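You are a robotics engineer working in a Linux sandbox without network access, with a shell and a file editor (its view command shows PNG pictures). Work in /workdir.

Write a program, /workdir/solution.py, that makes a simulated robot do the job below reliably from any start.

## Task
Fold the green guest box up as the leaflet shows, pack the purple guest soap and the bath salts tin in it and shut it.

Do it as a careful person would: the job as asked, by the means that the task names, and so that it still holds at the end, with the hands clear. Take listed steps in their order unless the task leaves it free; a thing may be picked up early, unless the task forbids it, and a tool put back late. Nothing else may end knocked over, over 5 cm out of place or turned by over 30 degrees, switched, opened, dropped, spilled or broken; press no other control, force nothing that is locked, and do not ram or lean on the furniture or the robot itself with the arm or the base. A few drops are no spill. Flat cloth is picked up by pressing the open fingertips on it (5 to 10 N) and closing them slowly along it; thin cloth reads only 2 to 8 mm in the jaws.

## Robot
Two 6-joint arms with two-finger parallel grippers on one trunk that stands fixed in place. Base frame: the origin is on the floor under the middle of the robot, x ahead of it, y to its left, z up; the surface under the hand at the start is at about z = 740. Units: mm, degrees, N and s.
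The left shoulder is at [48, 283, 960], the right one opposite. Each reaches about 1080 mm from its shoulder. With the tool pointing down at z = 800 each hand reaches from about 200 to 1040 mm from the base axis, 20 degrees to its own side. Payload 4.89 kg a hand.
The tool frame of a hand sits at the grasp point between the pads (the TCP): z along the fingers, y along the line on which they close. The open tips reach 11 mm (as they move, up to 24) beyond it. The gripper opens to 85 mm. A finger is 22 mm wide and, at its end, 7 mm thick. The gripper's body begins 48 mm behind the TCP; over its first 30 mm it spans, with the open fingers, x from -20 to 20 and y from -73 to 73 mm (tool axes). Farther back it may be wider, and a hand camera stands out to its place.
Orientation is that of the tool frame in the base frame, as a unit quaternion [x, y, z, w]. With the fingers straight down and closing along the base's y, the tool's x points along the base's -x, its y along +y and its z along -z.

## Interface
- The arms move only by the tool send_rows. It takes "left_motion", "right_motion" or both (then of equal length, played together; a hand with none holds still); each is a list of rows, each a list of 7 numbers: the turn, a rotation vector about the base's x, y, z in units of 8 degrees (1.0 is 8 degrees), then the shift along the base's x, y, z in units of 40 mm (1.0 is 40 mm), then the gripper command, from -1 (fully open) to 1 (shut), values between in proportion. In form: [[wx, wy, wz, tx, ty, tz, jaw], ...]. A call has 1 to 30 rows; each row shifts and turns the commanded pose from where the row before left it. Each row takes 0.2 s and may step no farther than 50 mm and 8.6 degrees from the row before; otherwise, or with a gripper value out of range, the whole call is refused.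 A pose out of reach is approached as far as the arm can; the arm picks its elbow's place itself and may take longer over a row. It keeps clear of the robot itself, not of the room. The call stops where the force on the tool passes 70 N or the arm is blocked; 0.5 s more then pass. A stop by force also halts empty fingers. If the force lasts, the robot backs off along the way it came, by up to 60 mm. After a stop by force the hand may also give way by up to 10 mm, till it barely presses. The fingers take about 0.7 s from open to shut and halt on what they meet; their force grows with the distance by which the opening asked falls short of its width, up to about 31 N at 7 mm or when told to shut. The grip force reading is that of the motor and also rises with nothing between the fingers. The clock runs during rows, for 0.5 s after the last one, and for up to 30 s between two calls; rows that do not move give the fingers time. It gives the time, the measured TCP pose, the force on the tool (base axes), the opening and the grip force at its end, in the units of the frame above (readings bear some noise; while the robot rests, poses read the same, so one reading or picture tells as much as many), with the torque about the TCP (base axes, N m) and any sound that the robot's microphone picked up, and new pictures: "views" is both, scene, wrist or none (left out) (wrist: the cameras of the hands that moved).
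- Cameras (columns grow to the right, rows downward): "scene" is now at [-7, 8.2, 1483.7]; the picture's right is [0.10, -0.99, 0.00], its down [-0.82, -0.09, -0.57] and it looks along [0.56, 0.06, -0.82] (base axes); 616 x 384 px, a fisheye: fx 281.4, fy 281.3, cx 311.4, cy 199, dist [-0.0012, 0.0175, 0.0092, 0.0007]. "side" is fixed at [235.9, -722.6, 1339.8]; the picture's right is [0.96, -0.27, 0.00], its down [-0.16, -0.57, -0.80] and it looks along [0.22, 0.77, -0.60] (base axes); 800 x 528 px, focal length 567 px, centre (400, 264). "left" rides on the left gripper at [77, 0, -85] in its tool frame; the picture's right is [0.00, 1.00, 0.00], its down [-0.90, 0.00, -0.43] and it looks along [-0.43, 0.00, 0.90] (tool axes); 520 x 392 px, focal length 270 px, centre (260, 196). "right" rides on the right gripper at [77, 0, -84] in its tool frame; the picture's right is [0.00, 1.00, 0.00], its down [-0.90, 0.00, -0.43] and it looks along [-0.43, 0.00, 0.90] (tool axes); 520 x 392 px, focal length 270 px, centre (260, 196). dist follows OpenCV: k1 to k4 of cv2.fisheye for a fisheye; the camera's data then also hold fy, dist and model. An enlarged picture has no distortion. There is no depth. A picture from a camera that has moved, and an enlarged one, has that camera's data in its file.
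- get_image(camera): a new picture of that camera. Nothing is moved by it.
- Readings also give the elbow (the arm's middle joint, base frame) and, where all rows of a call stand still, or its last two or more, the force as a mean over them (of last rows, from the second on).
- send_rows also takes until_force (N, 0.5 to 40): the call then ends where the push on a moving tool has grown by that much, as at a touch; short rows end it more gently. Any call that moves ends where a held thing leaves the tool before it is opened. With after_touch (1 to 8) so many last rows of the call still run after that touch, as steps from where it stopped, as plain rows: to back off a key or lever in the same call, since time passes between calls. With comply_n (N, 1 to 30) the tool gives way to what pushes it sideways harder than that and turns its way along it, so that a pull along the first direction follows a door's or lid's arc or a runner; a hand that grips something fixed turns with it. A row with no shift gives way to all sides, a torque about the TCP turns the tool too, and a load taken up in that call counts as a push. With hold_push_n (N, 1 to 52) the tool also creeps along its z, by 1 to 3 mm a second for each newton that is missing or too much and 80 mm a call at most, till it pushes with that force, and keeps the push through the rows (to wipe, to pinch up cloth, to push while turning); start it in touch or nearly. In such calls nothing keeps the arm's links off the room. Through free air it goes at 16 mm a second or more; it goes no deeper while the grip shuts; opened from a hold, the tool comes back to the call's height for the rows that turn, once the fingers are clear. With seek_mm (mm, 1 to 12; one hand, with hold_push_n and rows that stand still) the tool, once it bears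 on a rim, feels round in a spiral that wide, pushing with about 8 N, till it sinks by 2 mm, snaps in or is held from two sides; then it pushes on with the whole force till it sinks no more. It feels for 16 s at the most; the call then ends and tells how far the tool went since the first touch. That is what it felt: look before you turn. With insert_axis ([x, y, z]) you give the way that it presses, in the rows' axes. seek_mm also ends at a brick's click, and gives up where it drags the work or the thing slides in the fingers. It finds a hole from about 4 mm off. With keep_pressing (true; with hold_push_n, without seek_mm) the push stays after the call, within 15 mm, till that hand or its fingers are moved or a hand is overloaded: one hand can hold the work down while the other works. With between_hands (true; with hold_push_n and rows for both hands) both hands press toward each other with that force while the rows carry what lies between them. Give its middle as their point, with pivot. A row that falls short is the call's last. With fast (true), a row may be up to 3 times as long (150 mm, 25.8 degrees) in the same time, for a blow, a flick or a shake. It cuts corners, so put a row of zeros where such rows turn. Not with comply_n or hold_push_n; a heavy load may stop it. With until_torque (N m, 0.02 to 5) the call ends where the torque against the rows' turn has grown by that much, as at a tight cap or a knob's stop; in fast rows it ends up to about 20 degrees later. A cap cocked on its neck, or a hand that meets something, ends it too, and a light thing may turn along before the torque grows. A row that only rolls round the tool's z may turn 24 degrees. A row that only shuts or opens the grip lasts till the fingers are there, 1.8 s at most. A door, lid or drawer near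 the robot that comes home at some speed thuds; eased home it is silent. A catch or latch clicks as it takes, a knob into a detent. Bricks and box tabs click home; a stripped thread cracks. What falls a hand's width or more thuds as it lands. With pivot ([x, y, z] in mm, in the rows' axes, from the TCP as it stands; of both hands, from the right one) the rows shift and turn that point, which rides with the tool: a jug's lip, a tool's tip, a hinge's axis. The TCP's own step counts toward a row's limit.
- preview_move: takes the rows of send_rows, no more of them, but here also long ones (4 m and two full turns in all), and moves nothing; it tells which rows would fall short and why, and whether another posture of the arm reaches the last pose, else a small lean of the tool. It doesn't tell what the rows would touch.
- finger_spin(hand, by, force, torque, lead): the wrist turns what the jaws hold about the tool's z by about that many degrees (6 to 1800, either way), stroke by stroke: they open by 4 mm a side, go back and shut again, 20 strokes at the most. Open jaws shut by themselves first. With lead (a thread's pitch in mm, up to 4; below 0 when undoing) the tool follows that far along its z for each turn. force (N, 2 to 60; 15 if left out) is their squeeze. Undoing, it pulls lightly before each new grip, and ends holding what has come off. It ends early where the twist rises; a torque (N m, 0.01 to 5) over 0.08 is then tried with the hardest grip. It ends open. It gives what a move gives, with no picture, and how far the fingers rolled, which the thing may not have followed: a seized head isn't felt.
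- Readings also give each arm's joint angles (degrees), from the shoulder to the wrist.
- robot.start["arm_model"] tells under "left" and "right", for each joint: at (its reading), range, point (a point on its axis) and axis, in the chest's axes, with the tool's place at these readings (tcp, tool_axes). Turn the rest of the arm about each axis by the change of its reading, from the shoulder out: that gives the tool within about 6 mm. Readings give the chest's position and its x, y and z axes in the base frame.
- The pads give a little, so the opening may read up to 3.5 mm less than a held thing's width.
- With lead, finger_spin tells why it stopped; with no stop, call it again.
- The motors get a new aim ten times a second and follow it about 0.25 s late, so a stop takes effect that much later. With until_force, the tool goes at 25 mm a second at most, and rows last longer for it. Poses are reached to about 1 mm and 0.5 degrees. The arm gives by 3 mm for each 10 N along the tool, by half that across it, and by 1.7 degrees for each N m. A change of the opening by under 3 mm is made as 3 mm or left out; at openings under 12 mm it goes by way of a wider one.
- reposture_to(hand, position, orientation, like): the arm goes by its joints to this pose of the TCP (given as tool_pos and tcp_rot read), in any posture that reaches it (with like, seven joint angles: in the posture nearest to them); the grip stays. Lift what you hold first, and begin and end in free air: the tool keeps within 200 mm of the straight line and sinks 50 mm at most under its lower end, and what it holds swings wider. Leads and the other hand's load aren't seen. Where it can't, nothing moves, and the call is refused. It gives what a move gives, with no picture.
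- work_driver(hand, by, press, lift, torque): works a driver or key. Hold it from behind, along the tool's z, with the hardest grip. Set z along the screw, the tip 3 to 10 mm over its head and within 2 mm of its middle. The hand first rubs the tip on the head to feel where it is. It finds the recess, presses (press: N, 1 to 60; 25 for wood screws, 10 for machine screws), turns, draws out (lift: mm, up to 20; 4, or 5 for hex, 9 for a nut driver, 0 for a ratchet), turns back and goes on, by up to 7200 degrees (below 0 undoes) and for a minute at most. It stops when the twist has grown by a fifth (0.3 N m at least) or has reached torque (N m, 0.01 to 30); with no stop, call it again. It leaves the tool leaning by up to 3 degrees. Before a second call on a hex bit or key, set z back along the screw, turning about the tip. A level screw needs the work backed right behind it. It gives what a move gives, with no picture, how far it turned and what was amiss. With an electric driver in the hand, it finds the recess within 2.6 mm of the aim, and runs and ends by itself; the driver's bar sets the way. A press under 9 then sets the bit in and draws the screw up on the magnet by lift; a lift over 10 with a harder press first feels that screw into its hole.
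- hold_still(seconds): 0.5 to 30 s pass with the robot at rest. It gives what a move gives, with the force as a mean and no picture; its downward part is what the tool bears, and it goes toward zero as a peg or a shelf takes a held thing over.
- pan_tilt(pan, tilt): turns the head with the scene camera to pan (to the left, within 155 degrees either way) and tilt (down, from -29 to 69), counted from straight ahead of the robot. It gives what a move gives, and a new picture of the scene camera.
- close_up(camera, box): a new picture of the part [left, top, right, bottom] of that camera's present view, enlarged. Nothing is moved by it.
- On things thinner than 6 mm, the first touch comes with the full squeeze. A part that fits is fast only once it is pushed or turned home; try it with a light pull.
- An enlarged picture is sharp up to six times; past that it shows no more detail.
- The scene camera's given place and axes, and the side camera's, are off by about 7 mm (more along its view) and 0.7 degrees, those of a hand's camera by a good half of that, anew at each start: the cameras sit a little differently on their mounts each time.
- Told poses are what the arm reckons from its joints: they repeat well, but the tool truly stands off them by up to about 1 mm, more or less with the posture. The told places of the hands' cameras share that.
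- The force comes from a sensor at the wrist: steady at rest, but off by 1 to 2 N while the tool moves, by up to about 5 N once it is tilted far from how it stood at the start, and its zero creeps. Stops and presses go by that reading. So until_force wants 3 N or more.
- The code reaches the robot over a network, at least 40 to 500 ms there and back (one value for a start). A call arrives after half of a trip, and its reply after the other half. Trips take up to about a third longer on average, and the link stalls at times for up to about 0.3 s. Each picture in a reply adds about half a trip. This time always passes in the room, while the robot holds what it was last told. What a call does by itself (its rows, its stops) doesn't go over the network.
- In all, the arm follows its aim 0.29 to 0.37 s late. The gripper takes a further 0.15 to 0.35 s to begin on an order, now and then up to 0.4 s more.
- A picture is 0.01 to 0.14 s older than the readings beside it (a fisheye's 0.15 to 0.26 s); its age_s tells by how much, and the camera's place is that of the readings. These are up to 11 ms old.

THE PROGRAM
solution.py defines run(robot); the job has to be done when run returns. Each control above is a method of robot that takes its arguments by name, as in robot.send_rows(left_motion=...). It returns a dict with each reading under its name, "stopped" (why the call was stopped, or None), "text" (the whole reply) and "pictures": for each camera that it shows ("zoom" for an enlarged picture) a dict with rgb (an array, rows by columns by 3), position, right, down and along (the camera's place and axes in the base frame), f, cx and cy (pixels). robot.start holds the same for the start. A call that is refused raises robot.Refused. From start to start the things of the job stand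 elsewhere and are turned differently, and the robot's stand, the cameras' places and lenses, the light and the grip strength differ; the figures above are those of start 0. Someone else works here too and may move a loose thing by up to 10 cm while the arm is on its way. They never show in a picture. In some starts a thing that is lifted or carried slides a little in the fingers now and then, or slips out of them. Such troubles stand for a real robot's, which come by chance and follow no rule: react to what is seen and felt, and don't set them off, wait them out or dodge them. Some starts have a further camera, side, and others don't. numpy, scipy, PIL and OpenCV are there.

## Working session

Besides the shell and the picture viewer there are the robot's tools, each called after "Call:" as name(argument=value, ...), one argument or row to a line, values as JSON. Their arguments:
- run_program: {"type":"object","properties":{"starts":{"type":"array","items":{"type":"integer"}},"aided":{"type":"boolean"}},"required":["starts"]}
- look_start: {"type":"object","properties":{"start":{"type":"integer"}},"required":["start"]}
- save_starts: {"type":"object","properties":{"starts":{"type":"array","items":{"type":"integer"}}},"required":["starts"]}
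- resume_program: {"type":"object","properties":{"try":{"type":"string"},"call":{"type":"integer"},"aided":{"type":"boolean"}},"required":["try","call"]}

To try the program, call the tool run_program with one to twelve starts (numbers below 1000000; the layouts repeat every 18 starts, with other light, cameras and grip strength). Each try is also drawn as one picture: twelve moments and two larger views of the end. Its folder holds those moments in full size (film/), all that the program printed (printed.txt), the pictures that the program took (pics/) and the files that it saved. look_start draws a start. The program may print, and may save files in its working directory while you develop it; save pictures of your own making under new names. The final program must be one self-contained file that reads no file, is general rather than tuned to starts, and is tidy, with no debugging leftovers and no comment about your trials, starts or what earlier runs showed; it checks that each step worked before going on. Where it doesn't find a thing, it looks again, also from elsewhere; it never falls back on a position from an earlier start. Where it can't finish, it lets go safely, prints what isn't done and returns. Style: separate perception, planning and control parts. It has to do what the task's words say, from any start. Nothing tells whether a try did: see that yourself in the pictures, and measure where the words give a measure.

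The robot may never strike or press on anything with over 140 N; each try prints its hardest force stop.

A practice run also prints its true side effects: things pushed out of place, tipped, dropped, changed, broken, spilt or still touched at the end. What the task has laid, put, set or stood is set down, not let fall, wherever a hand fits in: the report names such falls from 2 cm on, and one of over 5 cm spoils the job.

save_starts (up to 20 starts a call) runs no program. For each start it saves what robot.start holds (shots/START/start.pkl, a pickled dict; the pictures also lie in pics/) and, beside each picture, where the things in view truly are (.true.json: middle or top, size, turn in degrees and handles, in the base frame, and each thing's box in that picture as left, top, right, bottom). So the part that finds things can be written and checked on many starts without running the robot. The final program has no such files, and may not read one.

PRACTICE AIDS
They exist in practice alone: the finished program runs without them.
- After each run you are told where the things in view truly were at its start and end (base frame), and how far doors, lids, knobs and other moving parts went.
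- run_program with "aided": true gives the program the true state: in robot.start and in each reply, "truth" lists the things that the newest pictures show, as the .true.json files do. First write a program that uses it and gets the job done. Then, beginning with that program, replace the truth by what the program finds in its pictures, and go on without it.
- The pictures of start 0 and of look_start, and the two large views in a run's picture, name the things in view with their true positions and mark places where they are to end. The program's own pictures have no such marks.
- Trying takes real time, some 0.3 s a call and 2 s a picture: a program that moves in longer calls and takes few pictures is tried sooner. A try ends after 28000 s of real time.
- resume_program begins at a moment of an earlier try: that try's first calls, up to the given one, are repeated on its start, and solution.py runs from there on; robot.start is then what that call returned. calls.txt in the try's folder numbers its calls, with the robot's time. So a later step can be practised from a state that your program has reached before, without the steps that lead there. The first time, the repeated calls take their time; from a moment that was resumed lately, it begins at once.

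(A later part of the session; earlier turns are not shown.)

```bash
cd /workdir && ls -la . src dev
```

```text
.:
total 76
drwxr-xr-x  9 agent agent  4096 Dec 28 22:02 .
drwxr-xr-x 22 root  root   4096 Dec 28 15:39 ..
drwxr-xr-x  2 agent agent  4096 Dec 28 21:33 __pycache__
drwxr-xr-x  2 agent agent  4096 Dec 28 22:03 dev
drwxr-xr-x  2 agent agent  4096 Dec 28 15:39 pics
drwxr-xr-x 38 agent agent  4096 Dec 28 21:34 runs
drwxr-xr-x 20 agent agent  4096 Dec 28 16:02 shots
-rw-r--r--  1 agent agent 25420 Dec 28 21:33 solution.py
drwxr-xr-x  2 agent agent  4096 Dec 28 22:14 src
drwxr-xr-x  3 agent agent  4096 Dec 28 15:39 start0

dev:
total 9668
drwxr-xr-x 2 agent agent    4096 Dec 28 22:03 .
drwxr-xr-x 9 agent agent    4096 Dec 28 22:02 ..
-rw-r--r-- 1 agent agent  881158 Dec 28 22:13 a.png
-rw-r--r-- 1 agent agent 2199805 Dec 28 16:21 b.png
-rw-r--r-- 1 agent agent    3603 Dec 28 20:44 dry.py
-rw-r--r-- 1 agent agent    1341 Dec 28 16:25 e1.py
-rw-r--r-- 1 agent agent     230 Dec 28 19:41 e10.py
-rw-r--r-- 1 agent agent     199 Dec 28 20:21 e11.py
-rw-r--r-- 1 agent agent     263 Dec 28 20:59 e12.py
-rw-r--r-- 1 agent agent     211 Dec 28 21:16 e13.py
-rw-r--r-- 1 agent agent    1129 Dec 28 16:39 e2.py
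-rw-r--r-- 1 agent agent    1229 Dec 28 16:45 e3.py
-rw-r--r-- 1 agent agent    2813 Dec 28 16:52 e4.py
-rw-r--r-- 1 agent agent      76 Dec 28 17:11 e5.py
-rw-r--r-- 1 agent agent     145 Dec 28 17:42 e6.py
-rw-r--r-- 1 agent agent    1035 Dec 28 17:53 e7.py
-rw-r--r-- 1 agent agent     130 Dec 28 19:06 e8.py
-rw-r--r-- 1 agent agent     509 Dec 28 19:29 e9.py
-rw-r--r-- 1 agent agent    1686 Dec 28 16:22 geo.py
-rw-r--r-- 1 agent agent    2479 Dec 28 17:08 kin.py
-rw-r--r-- 1 agent agent    8834 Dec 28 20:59 lib.py
-rw-r--r-- 1 agent agent 3378377 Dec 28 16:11 m0.png
-rw-r--r-- 1 agent agent 3295001 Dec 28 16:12 m1.png
-rwxr-xr-x 1 agent agent      92 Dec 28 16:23 mk.sh
-rw-r--r-- 1 agent agent     475 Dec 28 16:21 mont.py
-rw-r--r-- 1 agent agent    1107 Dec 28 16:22 poses.json
-rw-r--r-- 1 agent agent    1416 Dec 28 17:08 rect.py
-rwxr-xr-x 1 agent agent     338 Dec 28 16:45 show.sh
-rw-r--r-- 1 agent agent    9388 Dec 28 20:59 steps.py
-rw-r--r-- 1 agent agent    6987 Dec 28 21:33 steps2.py
-rw-r--r-- 1 agent agent     457 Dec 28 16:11 summ.py
-rw-r--r-- 1 agent agent    1458 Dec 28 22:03 tv.py

src:
total 52
drwxr-xr-x 2 agent agent  4096 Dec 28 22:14 .
drwxr-xr-x 9 agent agent  4096 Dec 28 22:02 ..
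-rw-r--r-- 1 agent agent  3059 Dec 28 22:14 1_geometry.py
-rw-r--r-- 1 agent agent  3930 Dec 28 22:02 2_box.py
-rw-r--r-- 1 agent agent 12713 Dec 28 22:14 3_perception.py
-rw-r--r-- 1 agent agent 15754 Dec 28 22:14 4_planning.py
-rw-r--r-- 1 agent agent  3334 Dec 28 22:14 5_control.py
```

```bash
cd /workdir && cat src/1_geometry.py src/2_box.py src/3_perception.py
```

```text
"""Folds the green guest box as its leaflet shows, packs the soap and the tin, and shuts it.

Parts: geometry, the box, perception, planning, control, the job.
Units are mm, degrees and newtons. Most poses are given in the box's own frame: the origin lies
on the table under the middle of the base, u points to the far side, v to the front wall, z up.
"""
import re
from typing import NamedTuple

import cv2
import numpy as np
from scipy import ndimage, optimize
from scipy.spatial.transform import Rotation

# ======================================================================================
# Geometry
# ======================================================================================

U, V, Z = np.eye(3)
TABLE = 740.0
HANDS = ('left', 'right')


class Trouble(Exception):
    """A step did not work."""


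def vec(*values):
    return np.array(values, float)


def unit(v):
    return v / np.linalg.norm(v, axis=-1, keepdims=True)


def sind(angle):
    return np.sin(np.radians(angle))


def cosd(angle):
    return np.cos(np.radians(angle))


def turn(axis, angle):
    return Rotation.from_rotvec(np.radians(angle) * axis)


def finger_reach(opening):
    """How far the fingertips stand beyond the TCP; they swing on an arc as they close."""
    return np.sqrt(59.4 ** 2 - (opening / 2 - 5.33) ** 2) - 35.3


class Pose(NamedTuple):
    """Place and orientation of a TCP, and the opening of the jaws."""
    p: np.ndarray
    R: Rotation
    w: float

    @property
    def tips(self):
        return self.p + self.R.apply(Z) * finger_reach(self.w)

    def moved(self, shift):
        return self._replace(p=self.p + shift)

    def backed(self, distance):
        return self.moved(-distance * self.R.apply(Z))

    def opened(self, opening):
        return self._replace(w=opening)

    def at_height(self, z):
        return self.moved((z - self.tips[2]) * Z)


class Frame:
    """A place on the table: x, y and turn in the robot's base frame."""

    def __init__(self, x, y, yaw):
        self.place = vec(x, y, yaw)
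        self.origin = vec(x, y, TABLE)
        self.rot = turn(Z, yaw)

    def to_base(self, points):
        return self.origin + np.asarray(points) @ self.rot.as_matrix().T

    def from_base(self, points):
        return (np.asarray(points) - self.origin) @ self.rot.as_matrix()

    def pose_to_base(self, pose):
        return Pose(self.to_base(pose.p), self.rot * pose.R, pose.w)

    def pose_from_base(self, pose):
        return Pose(self.from_base(pose.p), self.rot.inv() * pose.R, pose.w)


ON_TABLE = Frame(0, 0, 0)


class Obstacle(NamedTuple):
    """A rectangle on the table that the box and the hands keep off."""
    frame: Frame
    half: np.ndarray
    height: float
    recedes: float

    def gap(self, points):
        local = self.frame.from_base(points)
        over = np.abs(local[..., :2]) - self.half
        gap = np.linalg.norm(np.maximum(over, 0), axis=-1) + np.minimum(over.max(-1), 0)
        return np.where(local[..., 2] > self.height, np.inf, gap + self.recedes * local[..., 2])


# ======================================================================================
# The box
# ======================================================================================

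CARD = 1.5
WALL = 54.1
LID = 116.9


class Panel(NamedTuple):
    """A piece of the flat blank: what it hangs on, its crease, and its outline."""
    parent: str
    hinge: np.ndarray
    out: np.ndarray
    outline: list


def mirrored(half):
    return half + [(-u, v) for u, v in reversed(half)]


def blank_panels():
    panels = {
        'base': Panel('', vec(0, 0, 0), U, mirrored([(81, -62), (81, 62)])),
        'front wall': Panel('base', vec(0, 62, 0), V, mirrored([(81, 62), (81, 116)])),
        'wall top': Panel('front wall', vec(0, 116, 0), V, mirrored([(78, 116), (78, 120.7)])),
        'inner wall': Panel('wall top', vec(0, 120.7, 0), V, mirrored([(78, 120.7), (74, 172.3)])),
        'back wall': Panel('base', vec(0, -62, 0), -V, mirrored([(81, -62), (81, -116.1)])),
        'lid': Panel('back wall', vec(0, -116.1, 0), -V, mirrored([(78.5, -116.1), (78.5, -233)])),
        'flap': Panel('lid', vec(0, -233, 0), -V, mirrored([(74, -233), (62, -279.3)])),
    }
    side = [(81, -59.6), (135.4, -59.6), (135.4, 59.6), (81, 59.6)]
    ear = [(83.5, 59.6), (133.9, 59.6), (133.9, 98), (124, 118), (83.5, 118)]
    wing = [(77.4, -122), (87.9, -124.6), (97.4, -130.6), (106.4, -140.1), (116.4, -155.1),
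            (125.7, -172.5), (125.7, -209), (77.4, -227.5)]
    for where, su in (('near', -1), ('far', 1)):
        panels[where + ' side'] = Panel('base', 81 * su * U, su * U, [(su * u, v) for u, v in side])
        panels[where + ' wing'] = Panel('lid', 77.4 * su * U, su * U, [(su * u, v) for u, v in wing])
        for end, sv in ((' back ear', -1), (' front ear', 1)):
            panels[where + end] = Panel(where + ' side', 59.6 * sv * V, sv * V,
                                        [(su * u, sv * v) for u, v in ear])
    return panels


PANELS = blank_panels()


def lineage(name):
    """The panel and all that it hangs on, without the base."""
    return [] if name == 'base' else [name] + lineage(PANELS[name].parent)


def box_shape(angles):
    """Outlines of all panels, folded by the given angles: top faces if flat, else outer faces."""
    shape = {}
    for name, panel in PANELS.items():
        folded = [link for link in lineage(name) if angles.get(link)]
        points = np.array([(u, v, 0 if folded else CARD) for u, v in panel.outline], float)
        for link in folded:
            pivot = PANELS[link].hinge + CARD / 2 * Z
            points = pivot + turn(np.cross(PANELS[link].out, Z), angles[link]).apply(points - pivot)
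        shape[name] = points
    return shape


def rim_points(outline, spacing):
    """Points along an outline, clear of its corners, and the outline's direction at each."""
    points, directions = [], []
    for a, b in zip(outline, np.roll(outline, -1, axis=0)):
        count = int(np.linalg.norm(b - a) / spacing)
        points += [a + (b - a) * (i + .5) / count for i in range(count)]
        directions += [unit(b - a)] * count
    return np.reshape(points, (-1, 3)), np.reshape(directions, (-1, 3))


class BoxState:
    """Where the box lies, how its creases stand, and which of them are springy."""

    def __init__(self, frame):
        self.frame = frame
        self.angles = {}
        self.springy = set()

    def note(self, angles, firm=False):
        self.angles.update(angles)
        self.springy = self.springy - set(angles) if firm else self.springy | set(angles)

    def firm_panels(self):
        return [name for name in PANELS if not self.springy.intersection(lineage(name))]


class Item(NamedTuple):
    """A thing to pack: its length, the width across which it is gripped, and its height."""
    name: str
    length: float
    width: float
    height: float


SOAP = Item('soap', 72, 46, 18)
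TIN = Item('tin', 50, 50, 19)


# ======================================================================================
# Perception
# ======================================================================================

class View:
    """A picture with its camera. mount is the camera's true shift and tilt, in its own axes."""

    def __init__(self, picture, mount=None):
        self.picture = picture
        self.rgb = np.asarray(picture['rgb'], np.float32)
        self.set_mount(np.zeros(6) if mount is None else mount)
        r, g, b = cv2.split(cv2.GaussianBlur(self.rgb, (0, 0), .7))
        green = (g - r > .08 * (g + r) + 3) & (g > b)
        ground = (r - g > .02 * r) & (r - b > .14 * r) & (r > 55)
        self.kind = green.astype(np.float32) - ground

    def set_mount(self, mount):
        told = np.column_stack([self.picture[key] for key in ('right', 'down', 'along')])
        self.position = self.picture['position'] + told @ mount[:3]
        self.axes = told @ Rotation.from_rotvec(np.radians(mount[3:])).as_matrix()

    def project(self, points):
        """Array indices (column, row) of points of the base frame."""
        camera = self.picture
        x, y, z = np.moveaxis((points - self.position) @ self.axes, -1, 0)
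        if camera.get('model') == 'fisheye':
            r = np.hypot(x, y) + 1e-9
            angle = np.arctan2(r, z)
            scale = angle / r * (1 + sum(k * angle ** (2 * i + 2) for i, k in enumerate(camera['dist'])))
        else:
            scale = 1 / np.maximum(z, 5)
        return np.stack([camera['cx'] - .5 + camera['f'] * x * scale,
                         camera['cy'] - .5 + camera.get('fy', camera['f']) * y * scale], -1)

    def pixel_size(self, points):
        return np.linalg.norm(points - self.position, axis=-1) / self.picture['f']

    def from_above(self, layer, centre, radius, step, z=0):
        """A layer laid out on a level plane: rows run along x, columns along y."""
        ticks = np.arange(-radius, radius + step / 2, step)
        x, y = np.meshgrid(centre[0] + ticks, centre[1] + ticks, indexing='ij')
        points = np.stack([x, y, np.full_like(x, TABLE + z)], -1)
        return sample(layer, self.project(points)), points

    def silhouette(self, frame, angles):
        return fill(self.kind.shape, [self.project(frame.to_base(p)) for p in box_shape(angles).values()])


def sample(layer, pixels):
    pixels = np.asarray(pixels, np.float32)
    return cv2.remap(layer, pixels[..., 0], pixels[..., 1], cv2.INTER_LINEAR)


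def fill(size, polygons):
    mask = np.zeros(size, np.float32)
    for polygon in polygons:
        cv2.fillPoly(mask, [np.round(np.clip(polygon, -2e4, 2e4) * 16).astype(np.int32)], 1, shift=4)
    return mask


def largest_blob(mask):
    labels, count = ndimage.label(mask)
    return labels == 1 + np.argmax(np.bincount(labels.ravel())[1:]) if count else mask.astype(bool)


def rough_frame(view, box, radius, turns, step=4):
    """Slides and turns the box's shadow over the picture; None if it fits nowhere."""
    half = 320
    kind, points = view.from_above(view.kind, box.frame.origin, radius + half, step)
    size = (2 * half // step + 1,) * 2
    best, place = .45, None
    for yaw in box.frame.place[2] + np.asarray(turns):
        frame = Frame(*box.frame.place[:2], yaw)
        rays = [frame.to_base(p) - view.position for p in box_shape(box.angles).values()]
        cast = [view.position + r * (TABLE - view.position[2]) / r[:, 2:] for r in rays]
        mask = fill(size, [(c - frame.origin + half)[:, 1::-1] / step for c in cast])
        scores = cv2.matchTemplate(kind, 2 * mask - cv2.dilate(mask, np.ones((13, 13))), cv2.TM_CCORR)
        row, column = np.unravel_index(scores.argmax(), scores.shape)
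        if scores.max() / mask.sum() > best:
            best = scores.max() / mask.sum()
            place = (*points[row + half // step, column + half // step, :2], yaw)
    return place and Frame(*place)


class EdgeMatches:
    """Points on the firm panels' rims, each with the green-to-table edge found within reach."""

    def __init__(self, view, box, frame, reach):
        shape = box_shape(box.angles)
        points, directions = map(np.vstack, zip(*[rim_points(shape[name], 5) for name in box.firm_panels()]))
        pixels = view.project(frame.to_base(points))
        normals = unit(view.project(frame.to_base(points + directions)) - pixels) @ [[0, 1], [-1, 0]]
        covered = sample(view.silhouette(frame, box.angles),
                         pixels[:, None] + vec(-5, -3, 3, 5)[:, None] * normals[:, None]) @ vec(1, 1, -1, -1)
        normals = normals * np.sign(covered)[:, None]
        sizes = view.pixel_size(frame.to_base(points))

        span = np.arange(-24, 24.1, .5)
        lines = pixels[:, None] + span[:, None] * normals[:, None]
        kind = sample(view.kind, lines)
        greenness = sample(view.rgb[..., 1] - view.rgb[..., 0], lines)
        fall = -ndimage.gaussian_filter1d(greenness, 1.6, axis=1, order=1)
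        near = np.abs(span) <= np.minimum(reach / sizes, 19)[:, None] + 1
        crossing = (np.roll(kind, 6, axis=1) > .6) & (np.roll(kind, -7, axis=1) < -.6)
        peaks = near & crossing & (fall >= np.roll(fall, 1, axis=1)) & (fall > np.roll(fall, -1, axis=1))
        index = np.where(peaks, np.abs(span), 99).argmin(1).clip(1, len(span) - 2)
        before, peak, after = (fall[np.arange(len(index)), index + k] for k in (-1, 0, 1))
        offsets = span[index] + .25 * (before - after) / np.minimum(before - 2 * peak + after, -1e-6)

        on_rim = np.abs(covered) > 1.7
        keep = on_rim & peaks.any(1)
        self.view = view
        self.in_sight = np.count_nonzero(on_rim & (kind[:, 42] != 0) & (kind[:, 55] != 0))
        self.points, self.normals, self.sizes = points[keep], normals[keep], sizes[keep]
        self.found = (pixels + offsets[:, None] * normals)[keep]

    def misses(self, frame):
        return ((self.view.project(frame.to_base(self.points)) - self.found) * self.normals).sum(1) * self.sizes


def fit_frame(views, box, start, mount=None):
    """Fits the box's place to its edges in the views, and with a mount given, that too.

    Returns the frame and the mount, or None where the edges do not settle the place.
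    """
    first = np.r_[start.place, [] if mount is None else mount]
    leeway = vec(12, 12, 5, 3, 3, 3, .4, .4, .4)[:len(first)]
    centre = np.r_[start.place, np.zeros(6)][:len(first)]

    def residuals(values):
        if mount is not None:
            for view in views:
                view.set_mount(values[3:])
        frame = Frame(*values[:3])
        return np.concatenate([m.misses(frame) for m in matches] + [(values - centre) / leeway])

    values = first
    for reach in (14, 8, 4, 2.5):
        matches = [EdgeMatches(view, box, Frame(*values[:3]), reach) for view in views]
        result = optimize.least_squares(residuals, values, loss='cauchy', f_scale=reach / 3, x_scale=leeway)
        values = result.x
    residuals(values)
    frame = Frame(*values[:3])
    for match in matches:
        if np.count_nonzero(np.abs(match.misses(frame)) < 1.5) < max(18, .55 * match.in_sight):
            return None
    slopes = result.jac[:, :3] / vec(1, 1, np.radians(100))
    if np.linalg.eigvalsh(slopes.T @ slopes)[0] < 1.5:
        return None
    return frame, values[3:]


def locate_box(view, box):
    """The box's frame from one picture of a hand's camera, or None."""
    fitted = fit_frame([view], box, box.frame)
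    if not fitted:
        rough = rough_frame(view, box, 132, range(-32, 33, 4))
        fitted = rough and fit_frame([view], box, rough)
    return fitted and fitted[0]


def crease_range(view, box, name, candidates=range(0, 121, 3)):
    """The lowest and the highest angle of a crease that agree with the box's silhouette."""
    candidates = np.array(candidates)
    scores = vec(*[(view.silhouette(box.frame, {**box.angles, name: a}) * view.kind).sum() for a in candidates])
    pixel = view.pixel_size(box.frame.to_base(box_shape(box.angles)[name].mean(0)))
    good = candidates[scores > scores.max() - 130 / pixel ** 2]
    return good.min(), good.max()


def find_tray(view):
    rgb, points = view.from_above(view.rgb, (450, 100), 440, 4, 6)
    r, g, b = cv2.split(rgb)
    red = (r > 1.55 * g) & (r > 50) & (g < 1.45 * b + 10) & (points[..., 0] > 170) & (points[..., 0] < 720)
    blob = largest_blob(ndimage.binary_opening(red, np.ones((2, 2))))
    if blob.sum() < 300:
        return None
    (x, y), size, yaw = cv2.minAreaRect(points[blob][:, :2].astype(np.float32))
    return Obstacle(Frame(x, y, yaw), vec(*size) / 2 + 2, 30, 0)


def find_leaflet(view, blank):
    """Finds the leaflet's foot as the long line beyond the blank where wood turns to white."""
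    step = 4
    rgb, points = view.from_above(view.rgb, (600, blank.origin[1]), 440, step)
    r, g, b = cv2.split(rgb)
    yellow = (r - b) / (r + g + b + 30)
    usable = ((r >= g - 2) & (r < 1.5 * g) & (r > 70)).astype(np.float32)
    fall = np.clip(np.roll(yellow, 2, 0) - np.roll(yellow, -2, 0), -.05, .08)
    fall *= np.roll(usable, 2, 0) * np.roll(usable, -2, 0)
    fall[(points[..., 0] < blank.origin[0] + 90) | (points[..., 0] > 800)] = 0
    middle = (len(fall) - 1) / 2
    best, foot = .012, None
    for yaw in range(-30, 31):
        warp = cv2.getRotationMatrix2D((middle, middle), -yaw, 1)
        scores = cv2.blur(cv2.warpAffine(fall, warp, fall.shape), (420 // step, 3))
        row, column = np.unravel_index(scores.argmax(), scores.shape)
        if scores.max() > best:
            column, row = cv2.invertAffineTransform(warp) @ (column, row, 1)
            best, foot = scores.max(), Frame(*points[0, 0, :2] + step * vec(row, column), yaw)
    return foot and Obstacle(Frame(*foot.to_base(93 * U)[:2], foot.place[2]), vec(97, 220), 270, .6)


def outline_fit(layer, allowed, outline, normals):
    """Where an outline is brighter inside than outside all round: its score and a mask of the spot."""
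    def shifted(by):
        return cv2.warpAffine(layer, np.float32([[1, 0, -by[1]], [0, 1, -by[0]]]), layer.shape)
    contrast = np.array([shifted(p - 2 * n) - shifted(p + 1.5 * n) for p, n in zip(outline, normals)])
    whole = np.where(allowed, np.percentile(contrast, 20, axis=0), 0)
    if whole.max() < 12:
        return 0, None
    scores = np.where(whole > .5 * whole.max(), contrast.mean(0), 0)
    return scores.max(), largest_blob(scores > .9 * scores.max())


def find_soap(view, centre, floor, radius):
    """Finds the purple band, then the pale label round it."""
    rgb, points = view.from_above(view.rgb, centre, radius + 40, 1, floor + SOAP.height)
    r, g, b = cv2.split(cv2.GaussianBlur(rgb, (0, 0), .8))
    purple = ndimage.binary_opening((b - g > .13 * b + 5) & (r - g > 6), np.ones((3, 3)))
    spots = points[purple & largest_blob(ndimage.binary_dilation(purple, iterations=19))][:, :2]
    if len(spots) < 130:
        return None
    along = np.linalg.svd(spots - spots.mean(0), full_matrices=False)[2][0]
    rgb, points = view.from_above(view.rgb, spots.mean(0), 70, 1, floor + SOAP.height)
    blue = cv2.GaussianBlur(rgb[..., 2], (0, 0), .8)
    allowed = np.linalg.norm(points[..., :2] - spots.mean(0), axis=-1) < 26
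    corners = vec((1, -1, 0), (1, 1, 0), (-1, 1, 0), (-1, -1, 0)) * (SOAP.length / 2, SOAP.width / 2, 0)
    best, place = 0, None
    for yaw in np.degrees(np.arctan2(along[1], along[0])) + np.arange(-9, 9.1, 1.5):
        outline, directions = rim_points(turn(Z, yaw).apply(corners), 8)
        score, spot = outline_fit(blue, allowed, outline, np.cross(directions, Z))
        if score > best:
            best, place = score, Frame(*points[spot].mean(0)[:2], yaw)
    return place


def find_tin(view, centre, floor, radius):
    """Finds the cream disc within its dark rim."""
    rgb, points = view.from_above(view.rgb, centre, radius + 30, 1, floor + TIN.height)
    r, g, b = cv2.split(cv2.GaussianBlur(rgb, (0, 0), .8))
    cream = ((r > g - 8) & (g > .7 * r) & (g > b + 5) & (g > 70)).astype(np.float32)
    allowed = (cv2.blur(cream, (29, 29)) > .7) & (cv2.erode(r, np.ones((45, 45))) > 0)
    allowed &= np.linalg.norm(points[..., :2] - centre[:2], axis=-1) < radius
    around = np.arange(0, 360, 15)
    normals = np.column_stack([cosd(around), sind(around)])
    score, spot = outline_fit(np.minimum(r, g), allowed, (TIN.width / 2 - 1.3) * normals, normals)
    return Frame(*points[spot].mean(0)[:2], 0) if score else None


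def find_item(view, item, centre, floor, radius=170):
    """Place and turn of the soap or the tin near centre, if it lies at height floor; else None."""
    return (find_soap if item is SOAP else find_tin)(view, centre, floor, radius)
```

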